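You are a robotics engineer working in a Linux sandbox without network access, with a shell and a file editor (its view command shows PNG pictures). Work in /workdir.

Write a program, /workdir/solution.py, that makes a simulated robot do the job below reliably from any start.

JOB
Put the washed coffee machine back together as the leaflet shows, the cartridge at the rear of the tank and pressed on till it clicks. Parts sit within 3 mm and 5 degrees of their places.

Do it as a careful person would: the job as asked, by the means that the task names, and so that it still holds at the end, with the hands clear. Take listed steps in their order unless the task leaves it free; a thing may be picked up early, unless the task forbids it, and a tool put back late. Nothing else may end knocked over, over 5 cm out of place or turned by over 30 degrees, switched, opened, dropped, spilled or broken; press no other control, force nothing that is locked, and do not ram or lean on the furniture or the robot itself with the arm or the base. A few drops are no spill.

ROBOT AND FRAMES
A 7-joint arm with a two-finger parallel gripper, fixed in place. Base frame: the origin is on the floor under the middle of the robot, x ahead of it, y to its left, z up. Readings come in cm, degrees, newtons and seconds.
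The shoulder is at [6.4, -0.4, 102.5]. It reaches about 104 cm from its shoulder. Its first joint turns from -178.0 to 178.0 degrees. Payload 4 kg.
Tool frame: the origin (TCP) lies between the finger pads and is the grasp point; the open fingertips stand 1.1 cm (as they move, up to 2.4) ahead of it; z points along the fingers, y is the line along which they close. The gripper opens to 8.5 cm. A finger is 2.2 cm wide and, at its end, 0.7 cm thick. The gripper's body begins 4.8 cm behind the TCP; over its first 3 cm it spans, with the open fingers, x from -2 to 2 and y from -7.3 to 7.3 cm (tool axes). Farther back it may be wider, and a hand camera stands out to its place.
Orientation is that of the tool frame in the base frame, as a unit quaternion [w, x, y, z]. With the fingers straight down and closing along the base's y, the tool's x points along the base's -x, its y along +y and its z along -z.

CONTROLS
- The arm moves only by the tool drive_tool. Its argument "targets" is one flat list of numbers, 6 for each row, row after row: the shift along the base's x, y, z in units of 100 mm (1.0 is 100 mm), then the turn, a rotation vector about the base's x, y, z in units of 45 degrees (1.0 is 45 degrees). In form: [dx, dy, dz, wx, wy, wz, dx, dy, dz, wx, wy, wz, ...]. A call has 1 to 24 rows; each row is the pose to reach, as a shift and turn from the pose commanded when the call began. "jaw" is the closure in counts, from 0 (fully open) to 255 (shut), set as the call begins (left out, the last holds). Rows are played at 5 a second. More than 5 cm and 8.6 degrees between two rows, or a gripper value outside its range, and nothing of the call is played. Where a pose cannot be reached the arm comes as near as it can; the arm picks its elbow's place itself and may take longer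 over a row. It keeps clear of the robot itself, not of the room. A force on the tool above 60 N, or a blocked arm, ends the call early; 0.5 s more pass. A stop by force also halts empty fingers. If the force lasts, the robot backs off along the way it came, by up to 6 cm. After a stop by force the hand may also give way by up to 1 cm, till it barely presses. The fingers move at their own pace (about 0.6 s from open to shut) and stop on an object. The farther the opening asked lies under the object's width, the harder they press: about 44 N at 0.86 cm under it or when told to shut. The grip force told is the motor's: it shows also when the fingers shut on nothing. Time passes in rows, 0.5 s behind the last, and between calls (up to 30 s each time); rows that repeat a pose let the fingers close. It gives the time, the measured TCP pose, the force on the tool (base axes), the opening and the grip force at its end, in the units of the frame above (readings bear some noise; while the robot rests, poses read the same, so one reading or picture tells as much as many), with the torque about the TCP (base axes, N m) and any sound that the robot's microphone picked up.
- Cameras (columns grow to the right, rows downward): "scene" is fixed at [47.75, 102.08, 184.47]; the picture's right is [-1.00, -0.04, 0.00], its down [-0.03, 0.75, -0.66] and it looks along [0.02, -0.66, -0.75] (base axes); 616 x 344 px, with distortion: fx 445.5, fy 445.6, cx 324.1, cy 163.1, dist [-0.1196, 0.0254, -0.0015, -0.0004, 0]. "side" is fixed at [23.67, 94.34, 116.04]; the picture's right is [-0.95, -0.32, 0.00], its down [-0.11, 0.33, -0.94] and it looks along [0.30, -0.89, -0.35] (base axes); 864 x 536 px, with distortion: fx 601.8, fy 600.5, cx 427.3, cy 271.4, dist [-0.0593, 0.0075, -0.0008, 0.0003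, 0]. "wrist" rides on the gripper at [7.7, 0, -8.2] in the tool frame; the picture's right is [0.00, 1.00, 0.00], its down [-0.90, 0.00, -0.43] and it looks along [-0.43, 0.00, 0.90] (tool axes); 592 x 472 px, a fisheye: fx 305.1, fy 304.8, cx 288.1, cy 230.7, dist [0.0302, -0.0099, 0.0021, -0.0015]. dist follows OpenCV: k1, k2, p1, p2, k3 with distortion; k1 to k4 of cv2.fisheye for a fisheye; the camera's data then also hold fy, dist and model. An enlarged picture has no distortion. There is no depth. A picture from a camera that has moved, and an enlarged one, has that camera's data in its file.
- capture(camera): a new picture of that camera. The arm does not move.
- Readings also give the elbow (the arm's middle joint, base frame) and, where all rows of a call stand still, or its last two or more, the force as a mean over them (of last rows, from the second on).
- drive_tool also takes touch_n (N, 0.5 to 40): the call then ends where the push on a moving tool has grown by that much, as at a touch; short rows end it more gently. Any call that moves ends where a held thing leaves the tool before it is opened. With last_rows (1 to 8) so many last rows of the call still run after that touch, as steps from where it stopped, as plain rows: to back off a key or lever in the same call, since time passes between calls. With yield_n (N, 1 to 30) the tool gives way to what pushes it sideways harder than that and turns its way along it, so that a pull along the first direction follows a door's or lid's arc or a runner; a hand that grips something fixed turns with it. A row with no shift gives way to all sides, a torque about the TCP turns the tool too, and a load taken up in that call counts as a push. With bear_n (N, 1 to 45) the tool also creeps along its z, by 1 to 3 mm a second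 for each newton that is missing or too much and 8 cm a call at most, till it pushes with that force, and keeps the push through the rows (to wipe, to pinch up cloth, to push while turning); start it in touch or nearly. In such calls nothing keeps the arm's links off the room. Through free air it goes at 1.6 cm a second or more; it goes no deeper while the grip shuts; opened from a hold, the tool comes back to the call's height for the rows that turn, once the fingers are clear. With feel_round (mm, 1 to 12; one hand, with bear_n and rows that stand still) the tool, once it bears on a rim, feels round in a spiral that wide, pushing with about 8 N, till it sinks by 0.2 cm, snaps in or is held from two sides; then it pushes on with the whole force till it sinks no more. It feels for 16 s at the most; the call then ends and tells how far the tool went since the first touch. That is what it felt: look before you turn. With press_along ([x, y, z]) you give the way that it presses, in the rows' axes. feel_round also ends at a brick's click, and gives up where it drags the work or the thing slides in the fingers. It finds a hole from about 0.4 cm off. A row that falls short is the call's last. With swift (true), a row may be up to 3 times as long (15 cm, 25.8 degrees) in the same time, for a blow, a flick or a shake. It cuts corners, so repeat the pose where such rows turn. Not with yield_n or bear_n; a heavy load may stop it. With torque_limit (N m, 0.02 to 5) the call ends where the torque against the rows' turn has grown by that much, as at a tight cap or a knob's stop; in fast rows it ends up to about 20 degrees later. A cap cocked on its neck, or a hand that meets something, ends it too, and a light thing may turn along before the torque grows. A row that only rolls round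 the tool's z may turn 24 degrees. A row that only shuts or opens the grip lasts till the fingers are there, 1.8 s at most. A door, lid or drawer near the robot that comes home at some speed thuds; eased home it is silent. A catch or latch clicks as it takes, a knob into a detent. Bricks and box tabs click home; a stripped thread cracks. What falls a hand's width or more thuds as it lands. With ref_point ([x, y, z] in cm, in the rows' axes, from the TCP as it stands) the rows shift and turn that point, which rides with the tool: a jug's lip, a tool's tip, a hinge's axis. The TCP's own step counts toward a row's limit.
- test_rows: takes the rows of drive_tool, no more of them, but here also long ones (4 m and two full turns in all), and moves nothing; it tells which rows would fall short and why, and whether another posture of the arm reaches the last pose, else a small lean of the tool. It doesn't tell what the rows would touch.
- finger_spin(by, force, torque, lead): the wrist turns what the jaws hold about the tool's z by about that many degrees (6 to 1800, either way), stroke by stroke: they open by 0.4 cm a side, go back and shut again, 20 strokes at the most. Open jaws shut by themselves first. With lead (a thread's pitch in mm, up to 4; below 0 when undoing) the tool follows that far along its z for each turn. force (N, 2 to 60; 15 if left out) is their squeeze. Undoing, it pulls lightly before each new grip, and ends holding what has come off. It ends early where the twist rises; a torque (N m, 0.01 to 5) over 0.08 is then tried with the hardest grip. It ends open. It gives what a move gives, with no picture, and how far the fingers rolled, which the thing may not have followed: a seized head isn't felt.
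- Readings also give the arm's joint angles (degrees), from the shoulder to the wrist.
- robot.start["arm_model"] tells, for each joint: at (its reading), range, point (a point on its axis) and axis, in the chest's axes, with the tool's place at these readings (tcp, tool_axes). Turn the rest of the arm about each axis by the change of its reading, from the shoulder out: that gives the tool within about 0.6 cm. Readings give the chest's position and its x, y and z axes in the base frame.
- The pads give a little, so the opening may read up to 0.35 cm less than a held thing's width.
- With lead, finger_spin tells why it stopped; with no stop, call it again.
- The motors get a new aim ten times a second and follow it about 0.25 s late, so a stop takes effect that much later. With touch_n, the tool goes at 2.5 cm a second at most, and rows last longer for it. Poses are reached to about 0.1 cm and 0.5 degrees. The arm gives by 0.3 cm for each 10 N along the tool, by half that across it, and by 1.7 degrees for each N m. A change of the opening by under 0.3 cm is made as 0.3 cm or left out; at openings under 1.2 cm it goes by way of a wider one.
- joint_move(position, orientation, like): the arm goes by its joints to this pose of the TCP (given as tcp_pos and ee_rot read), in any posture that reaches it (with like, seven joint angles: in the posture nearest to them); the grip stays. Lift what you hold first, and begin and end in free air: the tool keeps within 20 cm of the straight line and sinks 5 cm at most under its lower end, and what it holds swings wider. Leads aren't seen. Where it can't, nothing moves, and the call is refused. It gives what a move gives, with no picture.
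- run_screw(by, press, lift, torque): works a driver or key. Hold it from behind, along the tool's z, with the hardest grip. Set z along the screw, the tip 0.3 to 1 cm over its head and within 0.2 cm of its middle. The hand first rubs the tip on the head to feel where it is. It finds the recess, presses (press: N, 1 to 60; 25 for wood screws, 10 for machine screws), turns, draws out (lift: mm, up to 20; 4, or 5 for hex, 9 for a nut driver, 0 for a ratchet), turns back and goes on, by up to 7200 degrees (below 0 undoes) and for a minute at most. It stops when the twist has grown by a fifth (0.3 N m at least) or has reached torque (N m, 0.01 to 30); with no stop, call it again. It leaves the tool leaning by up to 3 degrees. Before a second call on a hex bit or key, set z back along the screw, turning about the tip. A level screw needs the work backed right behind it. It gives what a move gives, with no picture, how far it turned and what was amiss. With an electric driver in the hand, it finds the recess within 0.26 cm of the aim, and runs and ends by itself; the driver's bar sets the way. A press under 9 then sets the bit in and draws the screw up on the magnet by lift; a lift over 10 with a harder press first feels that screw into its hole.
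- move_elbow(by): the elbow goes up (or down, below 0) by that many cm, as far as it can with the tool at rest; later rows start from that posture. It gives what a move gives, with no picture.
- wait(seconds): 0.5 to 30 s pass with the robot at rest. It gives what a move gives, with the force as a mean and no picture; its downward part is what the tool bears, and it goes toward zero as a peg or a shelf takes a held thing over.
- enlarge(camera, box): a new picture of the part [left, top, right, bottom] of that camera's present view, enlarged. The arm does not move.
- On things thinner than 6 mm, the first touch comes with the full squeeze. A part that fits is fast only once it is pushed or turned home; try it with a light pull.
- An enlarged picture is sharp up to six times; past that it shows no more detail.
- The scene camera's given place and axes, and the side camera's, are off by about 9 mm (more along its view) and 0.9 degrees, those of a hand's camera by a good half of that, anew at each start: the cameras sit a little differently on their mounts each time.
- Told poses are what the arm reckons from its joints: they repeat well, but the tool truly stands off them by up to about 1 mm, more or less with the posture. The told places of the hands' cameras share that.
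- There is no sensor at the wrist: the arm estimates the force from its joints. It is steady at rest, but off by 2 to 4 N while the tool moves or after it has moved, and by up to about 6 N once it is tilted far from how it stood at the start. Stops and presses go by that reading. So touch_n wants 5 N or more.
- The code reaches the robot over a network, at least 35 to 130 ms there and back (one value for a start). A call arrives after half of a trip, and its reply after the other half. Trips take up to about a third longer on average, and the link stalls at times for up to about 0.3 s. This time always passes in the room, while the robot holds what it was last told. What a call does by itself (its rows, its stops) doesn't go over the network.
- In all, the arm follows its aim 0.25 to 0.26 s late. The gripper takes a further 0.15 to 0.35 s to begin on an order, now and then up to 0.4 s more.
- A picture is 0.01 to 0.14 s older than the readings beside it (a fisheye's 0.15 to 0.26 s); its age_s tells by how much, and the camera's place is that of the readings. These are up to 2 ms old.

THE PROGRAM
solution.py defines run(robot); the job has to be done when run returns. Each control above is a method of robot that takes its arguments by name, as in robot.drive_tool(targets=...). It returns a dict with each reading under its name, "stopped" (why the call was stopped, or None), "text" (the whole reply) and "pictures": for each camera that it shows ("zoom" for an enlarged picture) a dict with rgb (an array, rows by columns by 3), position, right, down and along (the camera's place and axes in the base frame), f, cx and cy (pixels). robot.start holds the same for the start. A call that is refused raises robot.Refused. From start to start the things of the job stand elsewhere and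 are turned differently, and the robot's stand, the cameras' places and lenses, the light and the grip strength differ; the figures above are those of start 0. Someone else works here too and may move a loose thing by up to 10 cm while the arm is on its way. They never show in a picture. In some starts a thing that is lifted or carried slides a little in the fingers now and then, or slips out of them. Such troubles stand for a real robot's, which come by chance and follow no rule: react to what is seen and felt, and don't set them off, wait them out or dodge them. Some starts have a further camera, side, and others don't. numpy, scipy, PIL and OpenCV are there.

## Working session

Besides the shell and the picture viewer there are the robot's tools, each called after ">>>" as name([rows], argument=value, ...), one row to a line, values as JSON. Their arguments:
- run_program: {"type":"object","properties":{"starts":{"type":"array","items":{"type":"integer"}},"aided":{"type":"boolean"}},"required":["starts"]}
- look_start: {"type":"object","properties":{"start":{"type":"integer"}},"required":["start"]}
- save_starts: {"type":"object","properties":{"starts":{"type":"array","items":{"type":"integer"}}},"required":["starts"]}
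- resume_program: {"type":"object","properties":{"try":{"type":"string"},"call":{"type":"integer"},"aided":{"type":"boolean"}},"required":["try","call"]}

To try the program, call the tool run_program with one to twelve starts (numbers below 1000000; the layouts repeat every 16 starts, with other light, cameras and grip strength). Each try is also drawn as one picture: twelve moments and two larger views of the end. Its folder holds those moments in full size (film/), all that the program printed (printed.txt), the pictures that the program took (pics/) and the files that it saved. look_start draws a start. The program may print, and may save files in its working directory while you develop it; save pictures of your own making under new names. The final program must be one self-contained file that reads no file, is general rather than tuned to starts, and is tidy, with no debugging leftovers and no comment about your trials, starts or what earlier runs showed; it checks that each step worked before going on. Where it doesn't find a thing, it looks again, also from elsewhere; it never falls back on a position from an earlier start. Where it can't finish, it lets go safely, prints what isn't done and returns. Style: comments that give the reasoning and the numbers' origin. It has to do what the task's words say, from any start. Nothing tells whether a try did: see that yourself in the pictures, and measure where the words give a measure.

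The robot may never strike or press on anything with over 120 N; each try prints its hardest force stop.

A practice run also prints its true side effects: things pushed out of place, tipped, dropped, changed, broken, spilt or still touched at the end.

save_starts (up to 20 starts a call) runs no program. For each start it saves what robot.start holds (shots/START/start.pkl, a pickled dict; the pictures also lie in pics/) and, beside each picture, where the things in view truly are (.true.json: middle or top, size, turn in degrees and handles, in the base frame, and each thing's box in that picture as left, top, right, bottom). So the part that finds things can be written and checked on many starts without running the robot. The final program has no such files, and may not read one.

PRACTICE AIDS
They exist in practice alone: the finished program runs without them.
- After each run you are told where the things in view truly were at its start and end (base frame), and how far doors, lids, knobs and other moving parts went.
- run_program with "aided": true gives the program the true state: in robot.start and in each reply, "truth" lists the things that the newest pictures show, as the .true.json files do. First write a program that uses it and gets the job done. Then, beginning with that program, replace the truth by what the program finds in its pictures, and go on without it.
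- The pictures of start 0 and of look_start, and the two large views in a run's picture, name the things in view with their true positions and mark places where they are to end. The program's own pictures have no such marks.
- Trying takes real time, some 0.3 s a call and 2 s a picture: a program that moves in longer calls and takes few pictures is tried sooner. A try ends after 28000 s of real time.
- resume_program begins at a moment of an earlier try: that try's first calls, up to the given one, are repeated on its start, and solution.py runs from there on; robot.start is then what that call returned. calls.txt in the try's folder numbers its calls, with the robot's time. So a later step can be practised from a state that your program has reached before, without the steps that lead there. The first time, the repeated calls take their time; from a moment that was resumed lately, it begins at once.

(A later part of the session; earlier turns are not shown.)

```bash
cd /workdir; W=210 ./lg 032_start1146 30 160 ' fit |joint|> travel|> refit|> find' | head -150
```

```text
[ 30 49.3] . drive 1 {'touch_n': 12.0} [ 45.59 -14.75 103.54] F [ 2.1 1.1 -1.4] w 8.53 q [-44 9 3 112 -46 59 -78] 
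[ 31 49.3] view 31
[ 33 60.4] . drive 1 {'touch_n': 12.0} [ 61.68 -2.6 108.81] F [ 1.6 -0.7 -0.3] w 8.53 q [ 1 40 -2 42 10 103 108] 
[ 34 60.4] view 34
[ 34 60.4] < find True (2.0s)
[ 34 60.4] < find True tank: d[-0.09 -0.17 0.2 ] yaw 0.3 tilt 0.0/0 (1.4s)
[ 34 60.4] < find True cartridge: d[-0.04 -0.27 0.19] yaw 0.0 tilt 90.0/90 (2.9s)
[ 34 60.4] < find True tank lid: d[-0.03 -0.23 0.22] yaw 0.3 tilt 0.0/0 (1.0s)
[ 34 60.4] < find True jug: d[0.11 0.05 0.18] yaw -0.3 tilt 0.0/0 (1.4s)
[ 34 60.4] < find True jug lid: d[-0.09 -0.05 0.2 ] yaw 0.0 tilt 0.0/0 (1.4s)
[ 34 60.4] < find True bracket: d[-0.05 -0.07 0.19] yaw -0.7 tilt 0.0/0 (1.5s)
[ 34 60.4] < find True basket: d[-0.1 0. 0.2] yaw 0.0 tilt 0.0/0 (0.5s)
[ 34 60.4] < find True mesh: d[ 0. -0.09 0.26] yaw 0.0 tilt 0.0/0 (0.8s)
[ 34 60.4] < find True basket lid: d[-0.13 -0.04 0.25] yaw 0.0 tilt 0.0/0 (0.5s)
[ 34 60.4] < find True scoop: d[ 0.01 -0.07 0.2 ] yaw -0.9 tilt 90.0/90 (1.8s)
[ 34 60.4] < find True outlet arm: d[ 0. -0.11 0.2 ] yaw -0.3 tilt 0.0/0 (0.9s)
[ 34 60.4] < survey mount [-0.55 0.17 -0.15][ 0.38 -0.18 0.27] h 74.20 lost [] (24.3s)
[ 34 60.4] > take tank
[ 34 60.4] > tell_ends tank
[ 36 88.0] . drive 1 {'touch_n': 12.0} [58.77 17.68 98.46] F [1.1 0.1 1. ] w 8.53 q [ 22 44 1 54 5 91 -11] 
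[ 37 88.0] view 37
[ 37 88.0] < refit 0.13211113228558574 tank: d[-0.09 -0.08 0.2 ] yaw 0.6 tilt 0.0/0 (0.1s)
[ 37 88.0] < tell_ends None tank: d[-0.09 -0.08 0.2 ] yaw 0.6 tilt 0.0/0 (0.3s)
[ 37 88.0] > next_step
[ 37 88.0] < next_step t[0 c0.0] machine[0 c0.0] grips [0. 0. 7.2]a0w5.8/c0.0 (0.0s)
[ 39 93.6] . drive 5 {'jaw': 51} [58.89 15.33 89.34] F [ 2.17 0.26 -0.37] w 6.8 q [ 16 40 0 77 0 63 -23] 
[ 40 93.6] view 40
[ 40 93.6] <! refit Trouble('the tank is not where it was')
[ 40 93.6] <! travel Trouble('the tank is not where it was')
[ 40 93.6] <! take Trouble('the tank is not where it was')
[ 40 93.6] PRINT Trying again: the tank is not where it was.
[ 42 97.8] . drive 5 {'jaw': 0} [ 53.03 14.44 110.54] F [ 0.63 -0.98 0.26] w 8.53 q [17 16 -1 78 2 75 -9] 
[ 43 98.6] . drive 1 {'touch_n': 12.0} [ 53. 14.45 110.62] F [ 0.1 -1.4 0.4] w 8.53 q [17 16 -1 78 2 75 -9] 
[ 44 98.6] view 44
[ 44 98.6] < find_in_holder False tank: d[-6.29 -6.78 0.2 ] yaw -1.4 tilt 0.0/0 (0.0s)
[ 44 98.6] < find True tank: d[-0.02 -0.11 0.2 ] yaw 0.6 tilt 0.0/0 (0.8s)
[ 46 104.0] . drive 1 {'touch_n': 12.0} [ 59.14 26.28 101.19] F [ 1. 1.3 -3.5] w 8.53 q [36 37 -1 63 22 77 50] 
[ 47 104.0] view 47
[ 49 109.4] . drive 1 {'touch_n': 12.0} [61.52 7.84 97.05] F [2. 0.5 0. ] w 8.53 q [-14 38 0 82 -45 70 -20] 
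[ 50 109.4] view 50
[ 50 109.4] < find True tank: d[ 0.01 -0.17 0.2 ] yaw -0.2 tilt 180.0/0 (0.8s)
[ 50 109.4] > take tank
[ 50 109.4] > tell_ends tank
[ 52 113.8] . drive 1 {'touch_n': 12.0} [59.34 17.86 97.26] F [ 1.1 -1.3 -0.1] w 8.53 q [ 13 28 -1 86 -10 52 1] 
[ 53 113.8] view 53
[ 53 113.8] < refit 0.26804359397274136 tank: d[-0.02 -0.03 0.2 ] yaw 0.7 tilt 180.0/0 (0.2s)
[ 55 116.9] . drive 1 {'touch_n': 12.0} [57.24 20.68 96.84] F [-0.3 0. -0.1] w 8.53 q [26 25 0 92 10 46 -1] 
[ 56 116.9] view 56
[ 56 116.9] < refit 0.21067226427564117 tank: d[-0.07 -0.1 0.2 ] yaw -0.2 tilt 180.0/0 (0.1s)
[ 58 120.0] . drive 1 {'touch_n': 12.0} [56.57 25.7 96.23] F [ 0.2 -1.7 -1.7] w 8.53 q [41 34 0 82 31 62 -3] 
[ 59 120.0] view 59
[ 59 120.0] < refit 0.11251962014283917 tank: d[-0.12 -0.18 0.2 ] yaw -0.3 tilt 180.0/0 (0.2s)
[ 59 120.0] < tell_ends None tank: d[-0.12 -0.18 0.2 ] yaw -0.3 tilt 180.0/0 (1.2s)
[ 59 120.0] > next_step
[ 59 120.0] < next_step t[60 c1.4] t[60 c2.3] grips [0. 2.37 5.65]a0w5.8/c1.1 (3.2s)
[ 62 132.8] . drive 5 {'jaw': 51} [55.9 22.92 90.5 ] F [ 1.33 1.51 -0.24] w 6.8 q [ 49 37 1 126 -64 -50 18] 
[ 63 132.8] view 63
[ 63 132.8] < refit 0.2336344328302636 tank: d[-0.12 0.01 0.2 ] yaw -0.6 tilt 180.0/0 (0.2s)
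[ 64 132.8] view 64
[ 65 137.2] . drive 4 {'touch_n': 12.0} [55.81 22.91 82.5 ] F [0.8 1.4 0.1] w 6.8 q [ 48 50 0 126 -56 -58 3] 
[ 66 137.2] view 66
[ 66 137.2] < refit 0.16348577556354335 tank: d[-0.17 0.02 0.2 ] yaw -1.4 tilt 180.0/0 (0.2s)
[ 67 140.7] . drive 13 {'touch_n': 7.0} [58.84 22.95 80.82] F [ 2.2 2. -0.5] w 6.8 q [ 46 53 2 120 -56 -55 5] 
[ 68 140.7] view 68
[ 68 140.7] < refit 0.3028361346263204 tank: d[-0.17 -0.06 0.2 ] yaw 0.2 tilt 180.0/0 (0.2s)
[ 69 143.7] . drive 10 {'touch_n': 7.0} [61.02 22.45 79.55] F [ 2.7 1.2 -0.7] w 6.8 q [ 43 55 2 119 -50 -54 4] 
[ 70 145.6] . drive 5 {'jaw': 117} [61.02 22.46 79.57] F [ 2.67 1.22 -0.48] w 5.8 q [ 43 55 2 119 -50 -54 4] 
[ 71 147.0] . drive 4 [61.06 22.43 80.74] F [ 3.2 1.1 -0.2] w 5.8 q [ 44 54 3 119 -50 -54 5] 
[ 72 147.0] view 72
[ 72 147.0] < refit_held True tank: d[-0.08 -0.07 0.01] yaw -0.2 tilt 179.5/1 (0.1s)
[ 72 147.0] < take tank: d[-0.08 -0.07 0.01] yaw -0.2 tilt 179.5/1; machine: d[-0.1 -0.1 0.2] yaw -0.1 tilt 0.0/0 (5.4s)
[ 72 147.0] > put tank
[ 72 147.0] > next_step
[ 72 147.0] < next_step t[45 c0.6] grips [0.04 2.48 5.42]a-0w5.8/c0.0 (3.1s)
[ 73 154.5] . drive 7 [ 60.98 22.48 102.36] F [ 1.6 0.9 -0.9] w 5.8 q [ 48 24 9 115 -81 -37 49] 
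[ 74 157.4] . drive 2 [ 60.99 22.48 105.32] F [ 1.7 2.3 -2.3] w 5.8 q [ 48 20 9 112 -88 -37 58] 
[ 76 162.0] . drive 11 [ 73.69 -3.46 100.8 ] F [ 2.2 1.3 -1. ] w 5.8 q [ 4 29 16 89 -34 28 77] 
[ 79 167.6] view 79
[ 79 167.6] < refit 0.10861462567197605 machine: d[-0.09 -0.01 0.2 ] yaw -0.0 tilt 0.0/0 (0.1s)
[ 80 167.6] view 80
[ 81 177.2] . drive 8 {'touch_n': 12.0} [55.44 29.55 85.8 ] F [ 0.1 2.3 -0.6] w 5.8 q [54 52 2 80 48 66 56] 
[ 81 177.2] > line_up tank
[ 82 177.2] view 82
[ 82 177.2] < refit_held True tank: d[-0.05 -0.14 0.11] yaw 0.1 tilt 75.0/105 (0.2s)
[ 82 177.2] < line_up None tank: d[-0.05 -0.14 0.11] yaw 0.1 tilt 75.0/105; machine: d[-0.09 -0.01 0.2 ] yaw -0.0 tilt 0.0/0 (0.3s)
[ 83 178.7] . drive 3 [55.42 29.55 85.94] F [ 0.1 2.9 -1.1] w 5.8 q [54 52 2 80 48 66 55] 
[ 83 178.7] > lower tank
[ 84 180.3] . drive 5 {'touch_n': 7.0} [55.39 29.54 85.09] F [ 0.2 3.3 -1.4] w 5.8 q [54 52 2 80 48 65 55] 
[ 85 182.8] . drive 9 {'touch_n': 7.0} [55.46 29.58 84.6 ] F [-0.3 2.8 -0.5] w 5.8 q [54 53 2 80 48 65 54] TOUCH@9
[ 85 182.8] < lower 0 (0.0s)
[ 85 182.8] > let_go
[ 86 184.8] . drive 5 {'jaw': 48} [55.46 29.59 84.6 ] F [-0.12 2.95 -0.5 ] w 6.92 q [54 53 2 80 48 65 54] 
[ 87 187.2] . drive 9 [52.53 32.6 88.89] F [ 0.3 2.5 -1.2] w 6.92 q [57 50 1 76 45 72 56] 
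[ 87 187.2] < put tank: d[-0.08 -0.14 -1.03] yaw 0.0 tilt 75.0/105; machine: d[-0.09 -0.01 0.2 ] yaw -0.0 tilt 0.0/0 (9.3s)
[ 88 188.2] . drive 2 [52.5 32.62 90.65] F [-0.4 2.4 -0.9] w 6.92 q [57 48 1 76 45 74 58] 
[ 90 193.9] . drive 5 {'jaw': 0} [ 51.29 25.55 110.59] F [1.61 1.01 0.67] w 8.53 q [30 20 2 72 -1 77 1] 
[ 91 194.7] . drive 1 {'touch_n': 12.0} [ 51.35 25.44 110.61] F [1.8 1.4 0.5] w 8.53 q [30 20 2 72 -1 77 1] 
[ 92 194.7] view 92
[ 92 194.7] < find_in_holder False tank: d[ 0.72 -0.94 1.27] yaw -3.0 tilt 75.0/90 (0.0s)
[ 92 194.7] < find True tank: d[-0.09 -0.09 0.2 ] yaw 179.5 tilt 90.0/90 (0.4s)
[ 94 199.0] . drive 1 {'touch_n': 12.0} [42.62 30.85 98.66] F [ 1.3 0.4 -0.5] w 8.53 q [ 59 20 -3 106 46 54 4] 
[ 95 199.0] view 95
[ 98 206.1] . drive 1 {'touch_n': 12.0} [50.65 17.14 98.83] F [ 2.1 2.2 -0.2] w 8.53 q [ 0 19 0 107 -45 52 -6] 
[ 99 206.1] view 99
[ 99 206.1] < find True tank: d[-0.08 -0.16 0.2 ] yaw -0.7 tilt 90.0/90 (0.9s)
[ 99 206.1] > take tank
[ 99 206.1] > tell_ends tank
[ 101 211.0] . drive 1 {'touch_n': 12.0} [53.44 27.85 98.93] F [1.8 0.1 0.5] w 8.53 q [30 34 0 70 0 75 0] 
[ 102 211.0] view 102
[ 102 211.0] < refit 0.11900927398394646 tank: d[-0.06 -0.08 0.2 ] yaw -0.5 tilt 90.0/90 (0.1s)
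[ 104 214.9] . drive 1 {'touch_n': 12.0} [47.81 24.75 96.87] F [3.2 0. 0. ] w 8.53 q [ 30 15 -1 108 1 35 -1] 
[ 105 214.9] view 105
[ 105 214.9] < refit 0.08207844586454816 tank: d[-0.13 -0.11 0.2 ] yaw -0.5 tilt 90.0/90 (0.1s)
[ 107 218.1] . drive 1 {'touch_n': 12.0} [53.06 22.67 97.82] F [ 0.1 -0.4 -0.9] w 8.53 q [ 14 27 -2 87 -20 60 2] 
[ 108 218.1] view 108
[ 108 218.1] < refit 0.08356640283623931 tank: d[-0.07 -0.07 0.2 ] yaw -0.4 tilt 90.0/90 (0.1s)
[ 108 218.1] < tell_ends None tank: d[-0.07 -0.07 0.2 ] yaw -0.4 tilt 90.0/90 (0.8s)
[ 108 218.1] > next_step
[ 108 218.1] < next_step t[30 c0.9] t[60 c1.3] t[0 c0.0] machine[0 c0.0] grips [ 0. -0.94 9.23]a0w5.8/c0.7 [0. 0. 7.2]a0w5.8/c0.0 (0.2s)
[ 110 227.7] . drive 5 {'jaw': 51} [61.82 23.7 90.74] F [2.33 0.6 0.06] w 6.8 q [ 11 63 -2 35 -22 100 125] 
[ 111 227.7] view 111
[ 111 227.7] < refit 0.15605664290544274 tank: d[ 0. -0.21 0.2 ] yaw -0.5 tilt 90.0/90 (0.2s)
[ 112 227.7] view 112
[ 113 230.9] . drive 4 {'touch_n': 12.0} [61.76 23.72 85.65] F [ 3. -0.4 1.8] w 6.8 q [ 10 65 -2 40 -22 94 128] 
[ 114 230.9] view 114
[ 114 230.9] < refit 0.03828640708778491 tank: d[ 0.02 -0.23 0.2 ] yaw -0.4 tilt 90.0/90 (0.2s)
[ 115 234.1] . drive 12 {'touch_n': 7.0} [60.6 24.65 82.62] F [ 3.9 0.4 -0.6] w 6.8 q [ 11 65 -3 45 -22 88 129] 
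[ 116 234.1] view 116
[ 116 234.1] < refit 0.12860250021576186 tank: d[-0.04 -0.33 0.2 ] yaw -0.4 tilt 90.0/90 (0.2s)
[ 117 237.0] . drive 10 {'touch_n': 7.0} [59.6 25.49 80.38] F [1.6 0.4 0.4] w 6.8 q [ 12 65 -3 50 -22 83 130] 
[ 118 239.0] . drive 5 {'jaw': 117} [59.6 25.48 80.41] F [1.71 0.25 0.52] w 5.8 q [ 12 65 -3 50 -22 83 130] 
[ 119 240.3] . drive 4 [59.57 25.46 81.64] F [ 2.1 0. -2.3] w 5.8 q [ 12 64 -3 50 -21 84 130] 
[ 120 240.3] view 120
[ 120 240.3] < refit_held True tank: d[-0.02 -0.11 0.01] yaw 0.4 tilt 91.4/90 (0.0s)
[ 120 240.3] < take tank: d[-0.02 -0.11 0.01] yaw 0.4 tilt 91.4/90; machine: d[-0.09 -0.01 0.2 ] yaw -0.0 tilt 0.0/0 (1.7s)
[ 120 240.3] > put tank
[ 120 240.3] > next_step
[ 120 240.3] < next_step t[62 c1.3] t[10 c0.1] machine[10 c0.0] grips [ 0.03 -0.67 9.44]a0w5.8/c0.0 [ 0. -0.35 7.23]a0w5.8/c0.0 (0.2s)
[ 121 242.0] . drive 3 [59.56 25.5 88.33] F [-0.3 0.8 -2.2] w 5.8 q [ 12 60 -2 46 -22 91 127] 
[ 127 251.0] view 127
[ 127 251.0] < refit 0.24282924289651192 machine: d[-0.14 -0.19 0.2 ] yaw -0.3 tilt 0.0/0 (0.1s)
[ 128 251.0] view 128
[ 129 253.4] . drive 3 {'touch_n': 12.0} [59.82 17.13 85.8 ] F [ 1.9 2.7 -1.8] w 5.8 q [47 54 1 95 73 66 34] 
[ 129 253.4] > line_up tank
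[ 130 253.4] view 130
[ 130 253.4] < refit_held True tank: d[ 0.09 -0.24 -0.2 ] yaw 0.1 tilt 2.2/178 (0.1s)
[ 130 253.4] < line_up None tank: d[ 0.09 -0.24 -0.2 ] yaw 0.1 tilt 2.2/178; machine: d[-0.14 -0.19 0.2 ] yaw -0.3 tilt 0.0/0 (0.2s)
[ 131 254.8] . drive 3 [59.76 17.07 86.1 ] F [ 2.3 2.6 -3.1] w 5.8 q [46 52 0 95 72 65 36] 
[ 131 254.8] > line_up tank
[ 132 254.8] view 132
```

View /workdir/runs/032_start1146/film.png

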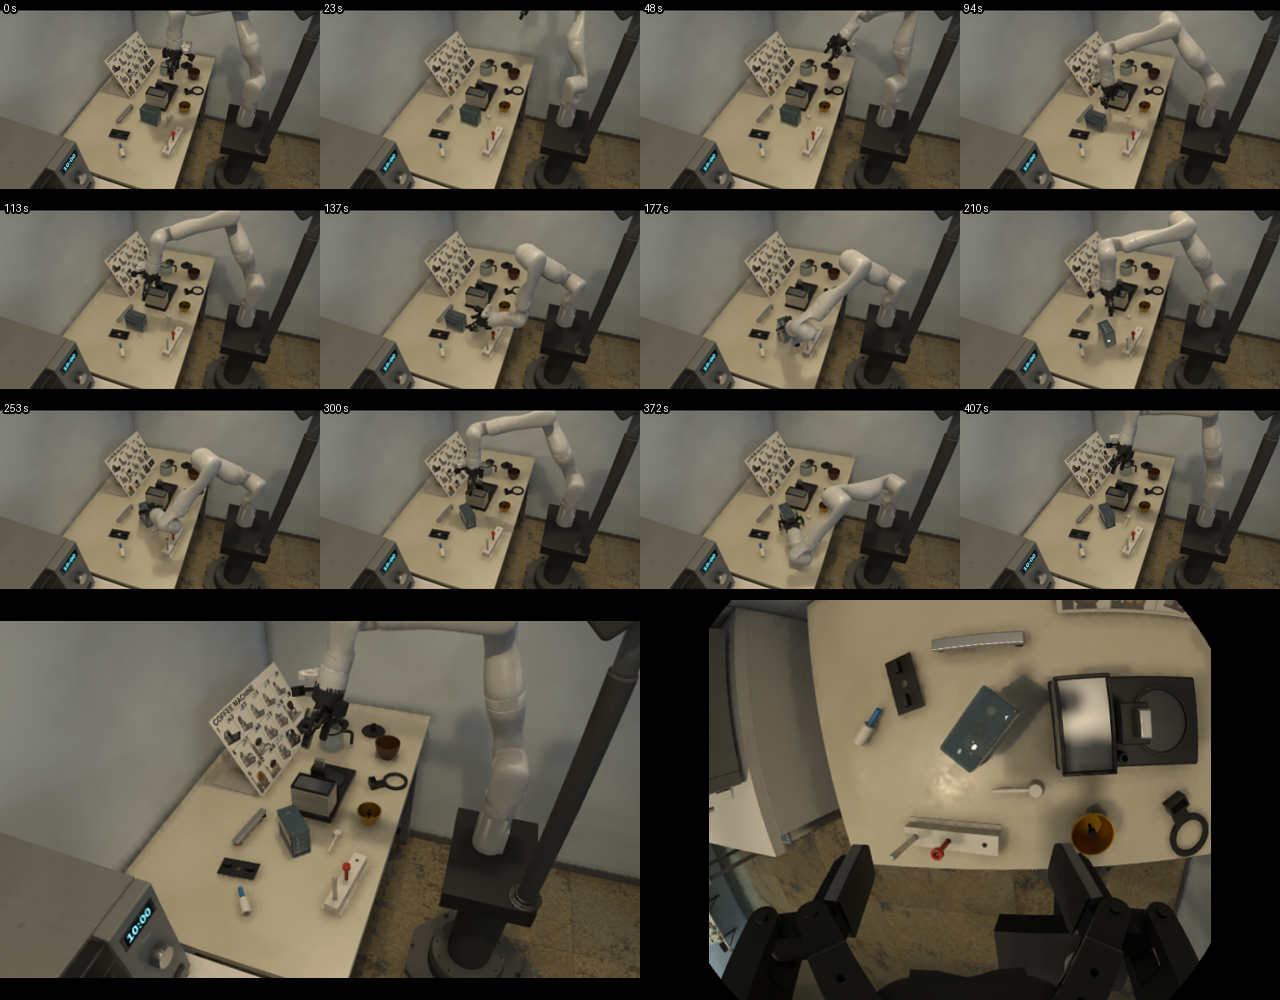

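```bash
cd /workdir; W=210 ./lg 032_start1146 44 50 'joint|> travel|> refit' | head -50; sed -n 60,103p src/b_parts.py; cd dev; python3 show.py 032_start1146 44 47 50 53 -c 2 -s 600
```

```text
[ 44 98.6] view 44
[ 44 98.6] > find_in_holder tank
[ 44 98.6] < find_in_holder False tank: d[-6.29 -6.78 0.2 ] yaw -1.4 tilt 0.0/0 (0.0s)
[ 44 98.6] > find tank
[ 44 98.6] fit tank sup 0.36 n 126 moved [-0.62 0.11 0. ] [0. 0. 1.6]
[ 44 98.6] fit tank sup 0.39 n 127 moved [-0.04 0.01 0. ] [0. 0. 0.12]
[ 44 98.6] fit tank sup 0.24 n 155 moved [-0.13 -0.49 0. ] [-0. 0. -7.29]
[ 44 98.6] fit tank sup 0.58 n 154 moved [ 0.63 -0.45 -0. ] [ 0. -0. -1.06]
[ 44 98.6] fit tank sup 0.58 n 156 moved [-0. 0.01 -0. ] [ 0. -0. -0.16]
[ 44 98.6] fit tank sup 0.56 n 156 moved [ 0.66 -0.36 0. ] [ 0. 0. -3.84]
[ 44 98.6] fit tank sup 0.54 n 156 moved [ 0.07 -0.01 0. ] [ 0. 0. -0.03]
[ 44 98.6] fit tank sup 0.53 n 159 moved [-0.91 -0.07 -0. ] [-0. 0. -0.56]
[ 44 98.6] fit tank sup 0.55 n 157 moved [-0.03 -0. -0. ] [-0. 0. -0.15]
[ 44 98.6] fit tank sup 0.52 n 150 moved [ 0.08 -0.5 0. ] [ 0. -0. 2.47]
[ 44 98.6] fit tank sup 0.51 n 150 moved [0. 0.01 0. ] [ 0. -0. 0.03]
[ 44 98.6] fit tank sup 0.49 n 122 moved [-0.31 -0.21 0. ] [ 0. -0. 2.44]
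[ 44 98.6] fit tank sup 0.47 n 122 moved [0. 0.01 0. ] [ 0. -0. 0.04]
[ 44 98.6] fit tank sup 0.77 n 200 moved [-0.18 -0.28 -0. ] [ 0. -0. -12.89]
[ 44 98.6] < find True tank: d[-0.02 -0.11 0.2 ] yaw 0.6 tilt 0.0/0 (0.8s)
[ 46 104.0] . drive 1 {'touch_n': 12.0} [ 59.14 26.28 101.19] F [ 1. 1.3 -3.5] w 8.53 q [36 37 -1 63 22 77 50] 
[ 47 104.0] view 47
[ 49 109.4] . drive 1 {'touch_n': 12.0} [61.52 7.84 97.05] F [2. 0.5 0. ] w 8.53 q [-14 38 0 82 -45 70 -20] 
[ 50 109.4] view 50
[ 50 109.4] > find tank
[ 50 109.4] fit tank sup 0.71 n 533 moved [ 0.03 -0.04 -0. ] [ 0. -0. -6.29]
[ 50 109.4] fit tank sup 0.47 n 619 moved [-0.04 1.42 -0. ] [ 0. -0. 1.75]
[ 50 109.4] fit tank sup 0.47 n 618 moved [-0. 0. -0.] [ 0. -0. -0.]
[ 50 109.4] fit tank sup 0.68 n 705 moved [ 0.03 -0.05 -0. ] [ 0. -0. 8.78]
[ 50 109.4] fit tank sup 0.68 n 705 moved [-0. -0. -0.] [ 0. -0. 0.01]
[ 50 109.4] fit tank sup 0.44 n 550 moved [-0.29 1.09 -0. ] [ 0. -0. 1.72]
[ 50 109.4] fit tank sup 0.44 n 550 moved [-0. 0. -0.] [ 0. -0. 0.01]
[ 50 109.4] < find True tank: d[ 0.01 -0.17 0.2 ] yaw -0.2 tilt 180.0/0 (0.8s)
[ 50 109.4] > take tank
[ 50 109.4] > tell_ends tank

def radial(angle):
    return turn(Z, angle)[:3, 0]


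TOWER, POST, PLATE = shift(-8.5, 0, 0), shift(-3, 0, 0), shift(5, 0, 0)
SCOOP_SOCKET = shift(-2.2, -5.2, 0)
NOZZLE = 13.5 * X
BOWL = shift(0, 0, 7.7) @ turn(X, 90)
JUG_HANDLE = [(4.2, 0, 7.3), (6.6, 0, 7.31), (7.6, 0, 6.6), (7.69, 0, 5.5), (7.41, 0, 2.0)]
# The holes of the drying block. The tube's, once it is free, takes the scoop's handle with room to spare.
BLOCK_HOLES = {'pipe': shift(-7, 0, 0.4), 'tube': shift(0, 0, 0.4), 'scoop': shift(0, 0, 0.4)}
BLOCK_DEPTH = 2.8
# The leaflet is an A3 sheet that leans back, printed with five by three frames.
SHEET = shift(0, -7.5, 0.45) @ turn(X, 60)

PARTS = {
    'machine': Part([
        Box(12.5, 7, (0.25, 2.65), 'dark', 0.45),
        Box(3.6, 6.2, (2.25, 11), 'steel', 0.4, TOWER),
        *walls(3.0, 5.6, (11, 11.88), 0.5, 'dark', 0.15, TOWER),
        Box((-4.9, -1.4), 2.4, (2.25, 14), 'dark', 0.2),
        Box(0.7, 1.5, (13.6, 17), 'steel', 0.2, POST),
        ring(4.75, 5.3, 2.65, 3.1, 'dark', PLATE),
        Lathe([(0.46, 2.65), (0.9, 2.65), (0.9, 5.55), (0.55, 5.55), (0.46, 5.46)], 'dark', SCOOP_SOCKET),
        Box((-10, -7.8), (-7.4, -6.9), (0.7, 1.7), 'red', 0.1)]),
    # Of the block's three holes, which differ in size, the middle one looks the same from both ends.
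    'block': Part([
        Box(9.5, 3, (0, 0.42), 'white'), Box(9.5, 2, (0.3, 3.2), 'white'), rod(0.575, 3.1, 3.201, 'dark')], turns=2),
    'leaflet': Part(
        [Box((x - 4, x + 4), (y + 0.05, y + 8.67), (-0.1, 0), 'paper', 0, SHEET)
         for x in np.arange(-2, 3) * 8.1 for y in 0.75 + np.arange(3) * 8.72]
        + [Box(21, (0, 29.7), (-0.4, -0.05), 'paper', 0, SHEET)],
        hull=[Box(21, (-0.5, 29.7), (-1, 0.5), place=SHEET), Box(21, (0, 11), (0, 13))], downs=()),

    'tank': Part(
        [*walls(2.65, 5.25, (0, 10), 0.25, 'teal', 0.12), Box(2.7, 5.3, (0.01, 0.35), 'teal'),
         Lathe([(0.65, 0.35), (1.05, 0.35), (1.05, 2.5), (0.8, 2.5), (0.65, 2.35)], 'dark'),
         rod(0.6, 0.35, 1.2, 'white', 0.12, shift(0, 3.2, 0))],
        downs=(-Z, X, -X, Y, -Y, Z), seat=(-8.5, 0, 11), depth=0.9, play=(0.1, 0, 1), mark='white',
        sites=[Site((0, 0, 9.2), X, 5.8)]
        + [Site((0, y, z), X, 5.8, 1.0) for y in (-3.5, 3.5) for z in (9.2, 5, 1.5)]
        + [Site((0, y, 9.2), Y, 0.25, 2.5) for y in (-5.375, 5.375)]
        + [Site((x, 0, 9.2), X, 0.25, 2.5) for x in (-2.775, 2.775)]),
```

View /workdir/tmp/a.png

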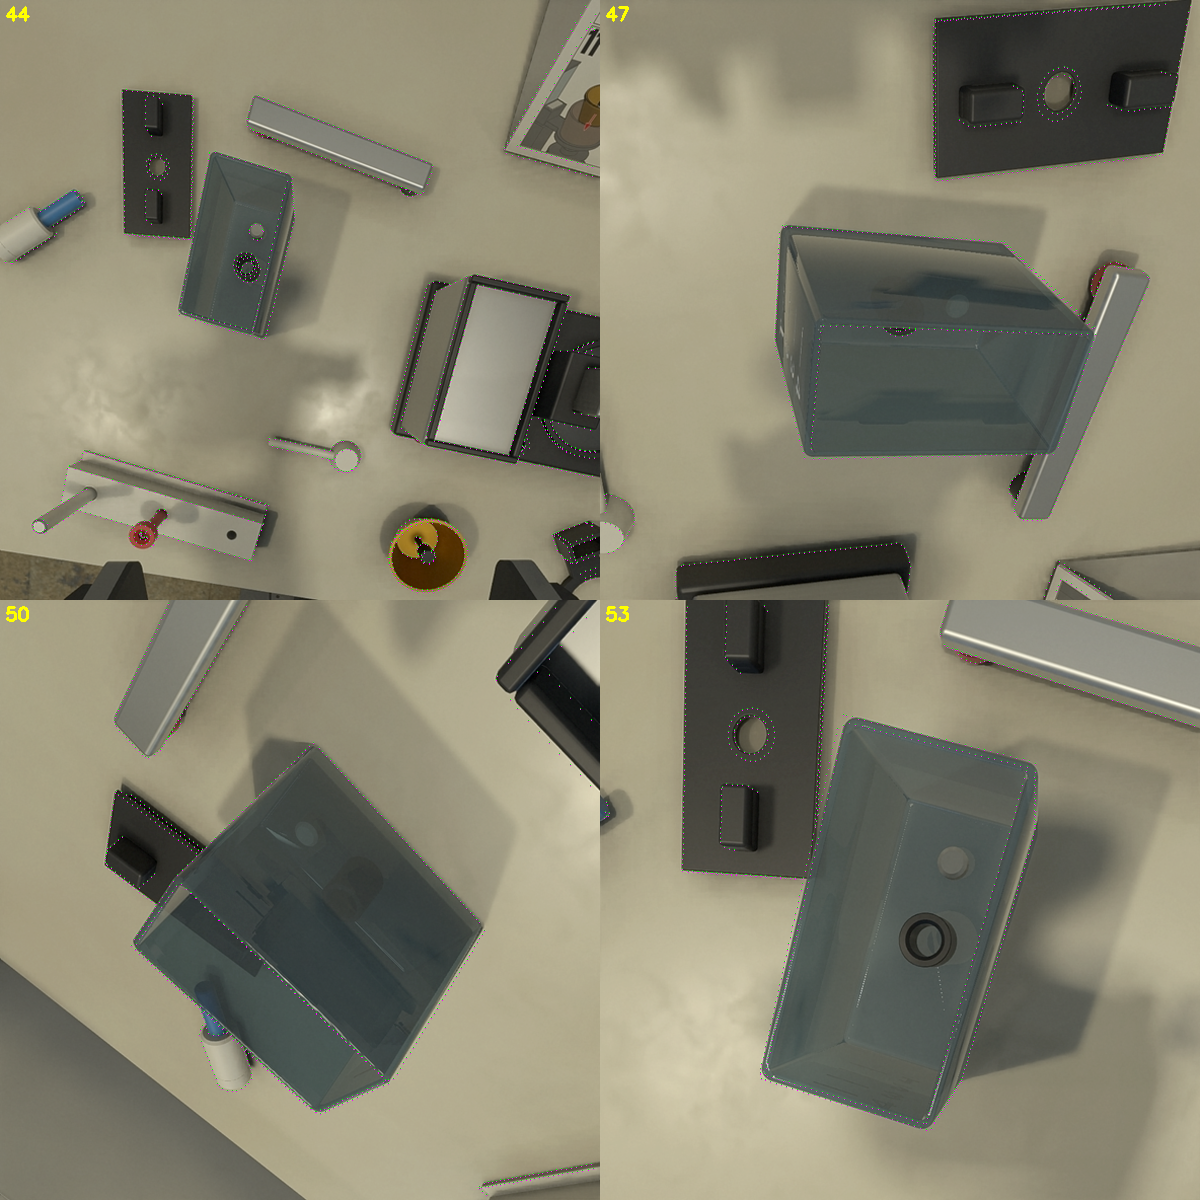

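```bash
cd /workdir; W=170 ./lg 032_start1146 140 200 ' fit |joint|> travel|> refit|drive|> find|find_in_holder|next_step|tell_ends' | head -70; sed -n 1,58p src/b_parts.py
```

```text
[ 144 274.6] view 144
[ 144 274.6] <! refit Trouble('the tank is not where it was')
[ 144 274.6] <! take Trouble('the tank is not where it was')
[ 144 274.6] PRINT Trying again: the tank is not where it was.
[ 147 277.9] view 147
[ 147 277.9] < find True tank: d[ 0. -0.13 -1.5 ] yaw -0.8 tilt 180.0/179 (0.4s)
[ 150 283.1] view 150
[ 154 290.3] view 154
[ 154 290.3] < find True tank: d[-0.02 -0.07 -1.5 ] yaw -0.8 tilt 180.0/179 (0.8s)
[ 154 290.3] > take tank
[ 157 295.1] view 157
[ 157 295.1] <! refit Trouble('the tank is not where it was')
[ 157 295.1] <! take Trouble('the tank is not where it was')
[ 157 295.1] PRINT Trying again: the tank is not where it was.
[ 160 297.6] view 160
[ 160 297.6] < find True tank: d[-0.05 -0.13 -1.5 ] yaw -0.8 tilt 180.0/179 (0.4s)
[ 160 297.6] > take tank
[ 163 300.4] view 163
[ 163 300.4] <! refit Trouble('the tank is not where it was')
[ 163 300.4] <! take Trouble('the tank is not where it was')
[ 163 300.4] PRINT Trying again: the tank is not where it was.
[ 166 303.0] view 166
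[ 166 303.0] < find True tank: d[-0.02 -0.18 -1.5 ] yaw 179.3 tilt 180.0/179 (0.4s)
[ 169 308.1] view 169
[ 173 315.4] view 173
[ 173 315.4] < find True tank: d[-0.08 0.02 -1.5 ] yaw -1.2 tilt 180.0/179 (0.7s)
[ 173 315.4] > take tank
[ 176 320.2] view 176
[ 176 320.2] <! refit Trouble('the tank is not where it was')
[ 176 320.2] <! take Trouble('the tank is not where it was')
[ 176 320.2] PRINT Trying again: the tank is not where it was.
[ 179 322.7] view 179
[ 179 322.7] < find True tank: d[-0.03 -0.15 -1.5 ] yaw -0.7 tilt 180.0/179 (0.4s)
[ 179 322.7] > take tank
[ 182 325.6] view 182
[ 182 325.6] <! refit Trouble('the tank is not where it was')
[ 182 325.6] <! take Trouble('the tank is not where it was')
[ 182 325.6] PRINT Trying again: the tank is not where it was.
[ 185 328.1] view 185
[ 185 328.1] < find True tank: d[-0.04 -0.18 -1.5 ] yaw -0.8 tilt 180.0/179 (0.4s)
[ 185 328.1] > take tank
[ 188 330.9] view 188
[ 188 330.9] <! refit Trouble('the tank is not where it was')
[ 188 330.9] <! take Trouble('the tank is not where it was')
[ 188 330.9] PRINT Trying again: the tank is not where it was.
[ 191 333.5] view 191
[ 191 333.5] < find True tank: d[-0.02 -0.16 -1.5 ] yaw -0.8 tilt 180.0/179 (0.4s)
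[ 191 333.5] > take tank
[ 194 336.4] view 194
[ 194 336.4] < refit 0.09845004499436184 tank: d[ 0.01 -0.12 -1.5 ] yaw -1.1 tilt 180.0/179 (0.2s)
[ 197 340.4] view 197
[ 197 340.4] < refit 0.031212605811111297 tank: d[ 0. -0.11 -1.5 ] yaw -1.0 tilt 180.0/179 (0.2s)
[ 200 344.3] view 200
[ 200 344.3] < refit 0.15732481268421744 tank: d[-0.08 -0.1 -1.5 ] yaw -0.4 tilt 180.0/179 (0.2s)
from a_geometry import *


# ----------------------------------------------------------------------------------------
# The parts. All sizes were measured by laying these shapes over close-up pictures, to about
# half a millimetre. A part's z runs up from its underside as it sits in the machine. The
# machine's x runs from its tower to its hot plate; its front, with the switch, faces -y.
# ----------------------------------------------------------------------------------------
class Site:
    """A place to grip: the point between the pads, the line along which they close and the
    width there. `cost` is what it is worse by than the part's best site. `headroom` (cm) is kept
    free over the pads, where something stands out that they would twist the part by."""

    def __init__(self, point, across, width, cost=0.0, headroom=0.0):
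        self.point, self.across, self.width = np.array(point, float), unit(across), width
        self.cost, self.headroom = cost, headroom


class Part:
    """A model with what is needed to find, hold and fit it.

    downs:   roughly the directions (own axes) on which it can rest, the usual one first
    steady:  on how many of those it may be set down
    turns:   in how many turns about its z it is the same; 0 for a round part
    seat:    its place in the machine's frame
    carrier: the thing that it has to fit closely there
    guide:   a second thing that it has to fit, and that gives way to it
    depth:   how far it has to come straight down onto its seat
    rim:     how high over its seat it stops if it misses that
    fall:    how far it may slide by itself, if the hand has no room to go along
    play:    how far it can shift (cm), lean and turn (degrees) in its seat
    mark:    for a part whose ends look much alike, the colour that tells them apart
    loose:   whether it has room to be centred in its carrier after it has gone in
    """

    def __init__(self, solids, hull=None, downs=(-Z,), steady=1, turns=1, seat=(0, 0, 0), carrier='machine',
                 guide=None, depth=0.0, rim=None, fall=0.0, play=(0.1, 1, 1.5), mark=None, loose=False, sites=()):
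        self.model, self.turns, self.play, self.mark, self.sites = Model(solids, hull), turns, play, mark, sites
        self.seat, self.carrier, self.guide, self.steady, self.loose = shift(seat), carrier, guide, steady, loose
        self.depth, self.rim, self.fall = depth, rim or depth, fall
        self.rests = [self.rest(unit(down)) for down in downs]

    def rest(self, down):
        """Its pose on the face of its convex hull that is nearest to `down`."""
        normals = ConvexHull(self.model.points).equations[:, :3]
        down = normals[np.argmax(normals @ down)]
        axis = np.cross(down, -Z)
        return self.grounded(turn(unit(axis) if np.linalg.norm(axis) > 1e-6 else X, angle_between(down, -Z)))

    def grounded(self, pose):
        """The part, turned as in that pose, centred on the origin with its lowest point at no height."""
        points = apply(pose, self.model.points)
        middle = (points.min(0) + points.max(0)) / 2
        return shift(-middle[0], -middle[1], -points[:, 2].min()) @ pose

    def likenesses(self):
        """The turns about its z that leave it the same; every 15 degrees for a round part."""
        return np.array([turn(Z, a) for a in np.linspace(0, 360, self.turns or 24, endpoint=False)])
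```

```bash
cd /workdir; grep -n "self.lost\b\|\.lost\[" src/*.py | cut -c1-170; W=200 ./lg 032_start1151 470 572 ' fit |joint|> travel|> refit|> settle|> measure' | tail -75
```

```text
src/g_look.py:43:        self.lost = {}
src/g_look.py:66:            self.held, self.lost[name] = None, apply(pose, model.middle)
src/g_look.py:75:        return self.scene.height + (29 if 'leaflet' not in self.scene.poses else 3 if self.held and not self.lost else 13)
src/g_look.py:233:        groups = [part for thing in (name, *self.lost) for part in self.scene.group(thing)]
src/g_look.py:286:            self.lost.pop(name, None)
src/g_look.py:304:            self.lost[name] = middle = apply(pose, part.model.middle)
src/g_look.py:322:                del self.lost[name]
src/g_look.py:379:            self.lost[thing] = apply(scene.poses[thing], PARTS[thing].model.middle)
src/g_look.py:406:        scene.poses, scene.bases, self.lost = {}, {}, {}
src/g_look.py:411:                self.lost[name] = middle
src/g_look.py:417:        self.lost = {name: middle for name in ['block', *ORDER] if name not in scene.bases}
src/g_look.py:422:            if [name for name in list(self.lost) if self.find(name, views, middle, 70, PARTS[name].rests[:1])]:
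src/g_look.py:443:        names = [name for name in self.scene.poses if name not in (*self.scene.bases, *self.lost)]
src/g_look.py:463:            self.lost['machine'] = guess.pose[:3, 3]
src/g_look.py:495:        while self.lost:
src/g_look.py:496:            name, around = next(iter(self.lost.items()))
src/g_look.py:502:                del self.lost[name]
src/h_job.py:160:            self.lost[name] = apply(self.in_hand()[0][1], model.middle)
[ 530 1112.6] > next_step
[ 530 1112.6] < next_step t[20 c0.7] machine[20 c0.3] grips [7.02 0. 1.25]a-90w2.2/c0.3 (0.0s)
[ 531 1114.5] . drive 2 [44.64 13.51 93.06] F [-2. 0.6 -0.9] w 8.51 q [ 48 18 2 125 59 44 58] 
[ 533 1126.8] . drive 5 {'jaw': 159} [53.9 10.88 94.14] F [-1.82 -0.56 -0.05] w 3.15 q [ 25 37 3 78 16 76 -126] 
[ 534 1126.8] view 534
[ 534 1126.8] < refit 0.04358713900027553 outlet arm: d[0.02 0.07 0.03] yaw -0.4 tilt 0.0/0 (0.0s)
[ 535 1126.8] view 535
[ 536 1132.2] . drive 5 {'touch_n': 12.0} [53.9 10.94 83.14] F [-1.8 0.4 -0.6] w 3.15 q [ 25 45 3 84 17 63 -131] 
[ 537 1132.2] view 537
[ 537 1132.2] < refit 0.0428452716539584 outlet arm: d[0.04 0.04 0.03] yaw -0.4 tilt 0.0/0 (0.0s)
[ 538 1135.3] . drive 12 {'touch_n': 7.0} [53.75 9.74 79.88] F [-2.5 -0.7 -0.1] w 3.15 q [ 24 47 4 88 18 57 -131] 
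[ 539 1135.3] view 539
[ 539 1135.3] < refit 0.03653944900556312 outlet arm: d[0.07 0.05 0.03] yaw -0.4 tilt 0.0/0 (0.0s)
[ 540 1138.1] . drive 10 {'touch_n': 7.0} [53.7 8.88 77.59] F [-1.7 -0.4 -1.4] w 3.15 q [ 24 49 4 89 18 53 -131] 
[ 541 1140.1] . drive 5 {'jaw': 225} [53.72 8.89 77.61] F [-1.73 -0.51 -0.88] w 2.2 q [ 24 49 4 89 18 54 -131] 
[ 542 1141.5] . drive 4 [53.62 8.91 78.79] F [-2. -1.1 -2.4] w 2.2 q [ 24 48 4 88 17 55 -130] 
[ 543 1141.5] view 543
[ 543 1141.5] < refit_held True outlet arm: d[0.06 0.05 0.02] yaw -0.2 tilt 0.4/0 (0.0s)
[ 543 1141.5] < take outlet arm: d[0.06 0.05 0.02] yaw -0.2 tilt 0.4/0; machine: d[-0.07 -0.18 0.03] yaw -0.0 tilt 0.0/0 (2.6s)
[ 543 1141.5] > put outlet arm
[ 543 1141.5] > next_step
[ 543 1141.5] < next_step machine[20 c0.3] grips [ 7.02 -0.04 1.29]a-90w2.2/c0.0 (0.0s)
[ 544 1143.5] . drive 3 {'touch_n': 12.0} [55.65 11.32 79.11] F [-2.3 -0.2 -2.1] w 2.2 q [ 24 50 3 82 17 60 -131] 
[ 545 1145.7] . drive 6 [55.64 11.35 97.27] F [-1.5 -0.1 -1.8] w 2.2 q [ 24 38 2 70 16 84 -124] 
[ 547 1149.9] . drive 3 [ 61.99 13.12 104. ] F [-0.9 -1.2 -1.7] w 2.2 q [ 21 39 1 53 13 90 -90] 
[ 549 1154.3] view 549
[ 549 1154.3] < refit 0.22843938259057764 machine: d[-0.06 -0.01 0.03] yaw -0.2 tilt 0.0/0 (0.4s)
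[ 550 1154.3] view 550
[ 551 1155.8] . drive 1 {'touch_n': 12.0} [ 76.71 16.77 101.98] F [-0.8 -1.3 -1.1] w 2.2 q [ 15 48 -1 42 6 71 -18] 
[ 551 1155.8] > line_up outlet arm
[ 552 1155.8] view 552
[ 552 1155.8] < refit_held True outlet arm: d[-0.03 0.02 0.02] yaw 0.1 tilt 0.1/0 (0.0s)
[ 552 1155.8] < refit 0.014998644423838987 machine: d[-0.06 -0.02 0.03] yaw -0.2 tilt 0.0/0 (0.4s)
[ 552 1155.8] < settle 0 pipe: d[-0.17 0.15 0.03] yaw 0.0 tilt 0.0/0 (0.0s)
[ 552 1155.8] < settle 0.8144794584702888 basket lid: d[-0.05 -0.04 0.06] yaw 0.0 tilt 0.2/1 (0.0s)
[ 552 1155.8] < line_up None outlet arm: d[-0.03 0.02 0.02] yaw 0.1 tilt 0.1/0; pipe: d[-0.17 0.15 0.03] yaw 0.0 tilt 0.0/0 (0.5s)
[ 553 1157.5] . drive 3 [ 76.72 16.94 102. ] F [-2. -1. -1.2] w 2.2 q [ 16 48 0 42 6 71 -18] 
[ 553 1157.5] > lower outlet arm
[ 554 1160.2] . drive 10 {'touch_n': 7.0} [ 76.82 16.98 100.66] F [-1.3 -0.3 1. ] w 2.2 q [ 16 48 0 44 6 69 -18] TOUCH@10
[ 555 1168.2] . drive 8 {'bear_n': 9, 'press_along': [0, 0, -1], 'feel_round': 4} [77.05 16.71 99.36] F [-1.85 0.05 6.22] w 2.2 q [ 15 48 0 47 6 65 -18] stopped in row 8: it sank and bears again, or i
[ 555 1168.2] < lower 0 (0.0s)
[ 555 1168.2] > let_go
[ 556 1170.2] . drive 5 {'jaw': 168} [77.06 16.71 99.36] F [-2.26 0.1 -0.09] w 2.89 q [ 15 48 0 47 6 65 -18] 
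[ 557 1172.0] . drive 6 [ 76.01 16.73 102.18] F [-1.4 -1.6 -1.5] w 2.89 q [ 16 45 0 46 6 68 -18] 
[ 557 1172.0] < put outlet arm: d[-0.02 0.21 -2.47] yaw -0.2 tilt 0.0/0; machine: d[-0.06 -0.02 0.03] yaw -0.2 tilt 0.0/0 (2.1s)
[ 557 1172.0] > sits outlet arm
[ 558 1172.0] view 558
[ 558 1172.0] < settle 0.8453202791445124 outlet arm: d[-0.3 -0.03 0.19] yaw -0.2 tilt 0.9/1 (0.0s)
[ 558 1172.0] < measure (np.float64(0.8453202791445124), np.True_) outlet arm: d[-0.3 -0.03 0.19] yaw -0.2 tilt 0.9/1 (0.1s)
[ 558 1172.0] < sits True outlet arm: d[-0.3 -0.03 0.19] yaw -0.2 tilt 0.9/1 (0.1s)
[ 558 1172.0] > review
[ 560 1176.3] . drive 5 {'jaw': 0} [ 69.62 13.8 110.16] F [-1.77 -0.88 -0.55] w 8.51 q [10 33 0 55 -3 71 -1] 
[ 561 1177.1] . drive 1 {'touch_n': 12.0} [ 69.6 13.71 110.18] F [-2.2 -0.5 -0.5] w 8.51 q [11 32 0 56 -3 71 -1] 
[ 562 1177.1] view 562
[ 564 1181.0] . drive 1 {'touch_n': 12.0} [ 63.25 19.36 106.53] F [-1.6 -1. -0.9] w 8.51 q [31 21 0 89 38 45 21] 
[ 565 1181.0] view 565
[ 568 1188.3] . drive 1 {'touch_n': 12.0} [ 65.41 4.63 104.24] F [-1.3 -0.5 -0.5] w 8.51 q [-15 24 0 95 -56 49 -6] 
[ 569 1188.3] view 569
[ 569 1188.3] < refit 0.11678091641973075 machine: d[ 0.01 -0.1 0.03] yaw -0.3 tilt 0.0/0 (1.6s)
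[ 569 1188.3] < settle 0.8011715799611393 tank: d[-0.06 0.04 0.03] yaw -0.1 tilt 0.0/0 (0.1s)
[ 569 1188.3] < measure (np.float64(0.8011715799611393), np.True_) tank: d[-0.06 0.04 0.03] yaw -0.1 tilt 0.0/0 (0.2s)
[ 569 1188.3] < settle 0.8071044319314902 tank lid: d[-0.08 0.02 0.1 ] yaw -0.1 tilt 0.0/0 (0.1s)
[ 569 1188.3] < measure (np.float64(0.8071044319314902), np.True_) tank lid: d[-0.08 0.02 0.1 ] yaw -0.1 tilt 0.0/0 (0.2s)
[ 569 1188.3] < settle 0.796101660351969 jug: d[-0.15 -0.04 0.06] yaw -0.6 tilt 0.0/0 (0.1s)
[ 569 1188.3] < measure (np.float64(0.796101660351969), np.True_) jug: d[-0.15 -0.04 0.06] yaw -0.6 tilt 0.0/0 (0.2s)
[ 569 1188.3] < settle 0.7385972757239399 bracket: d[-0.03 -0.03 0.02] yaw -0.1 tilt 1.0/2 (0.1s)
[ 569 1188.3] < measure (np.float64(0.7385972757239399), np.True_) bracket: d[-0.03 -0.03 0.02] yaw -0.1 tilt 1.0/2 (0.3s)
[ 569 1188.3] < settle 0.8009159033832463 basket lid: d[-0.04 -0.04 0.06] yaw 0.0 tilt 1.2/2 (0.1s)
[ 569 1188.3] < measure (np.float64(0.8009159033832463), np.True_) basket lid: d[-0.04 -0.04 0.06] yaw 0.0 tilt 1.2/2 (0.2s)
[ 569 1188.3] < settle 0.8351040355647033 outlet arm: d[-0.07 -0.07 0.03] yaw -0.2 tilt 0.8/1 (0.1s)
[ 569 1188.3] < measure (np.float64(0.8351040355647033), np.True_) outlet arm: d[-0.07 -0.07 0.03] yaw -0.2 tilt 0.8/1 (0.2s)
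[ 570 1197.0] . drive 5 {'touch_n': 12.0} [ 65.32 4.63 116.27] F [-1.1 -1.1 -1. ] w 8.51 q [-13 19 3 80 -47 63 -24] 
[ 570 1197.0] PRINT The coffee machine is together again.
[ 572 1197.0] PRINT OFF: pipe [ 0.2 -0.14 0. ] yaw 0 tilt 1; tank lid [ 0.2 -0.14 -0.07] yaw 0 tilt 0; basket lid [ 0.25 -0.21 -0.03] yaw 0 tilt 2; outlet arm [ 0.35 -0.22 -0.1 ] yaw 0 tilt 1
[ 572 1197.0] PRINT calls 572 time 1197.0 cpu 153
```

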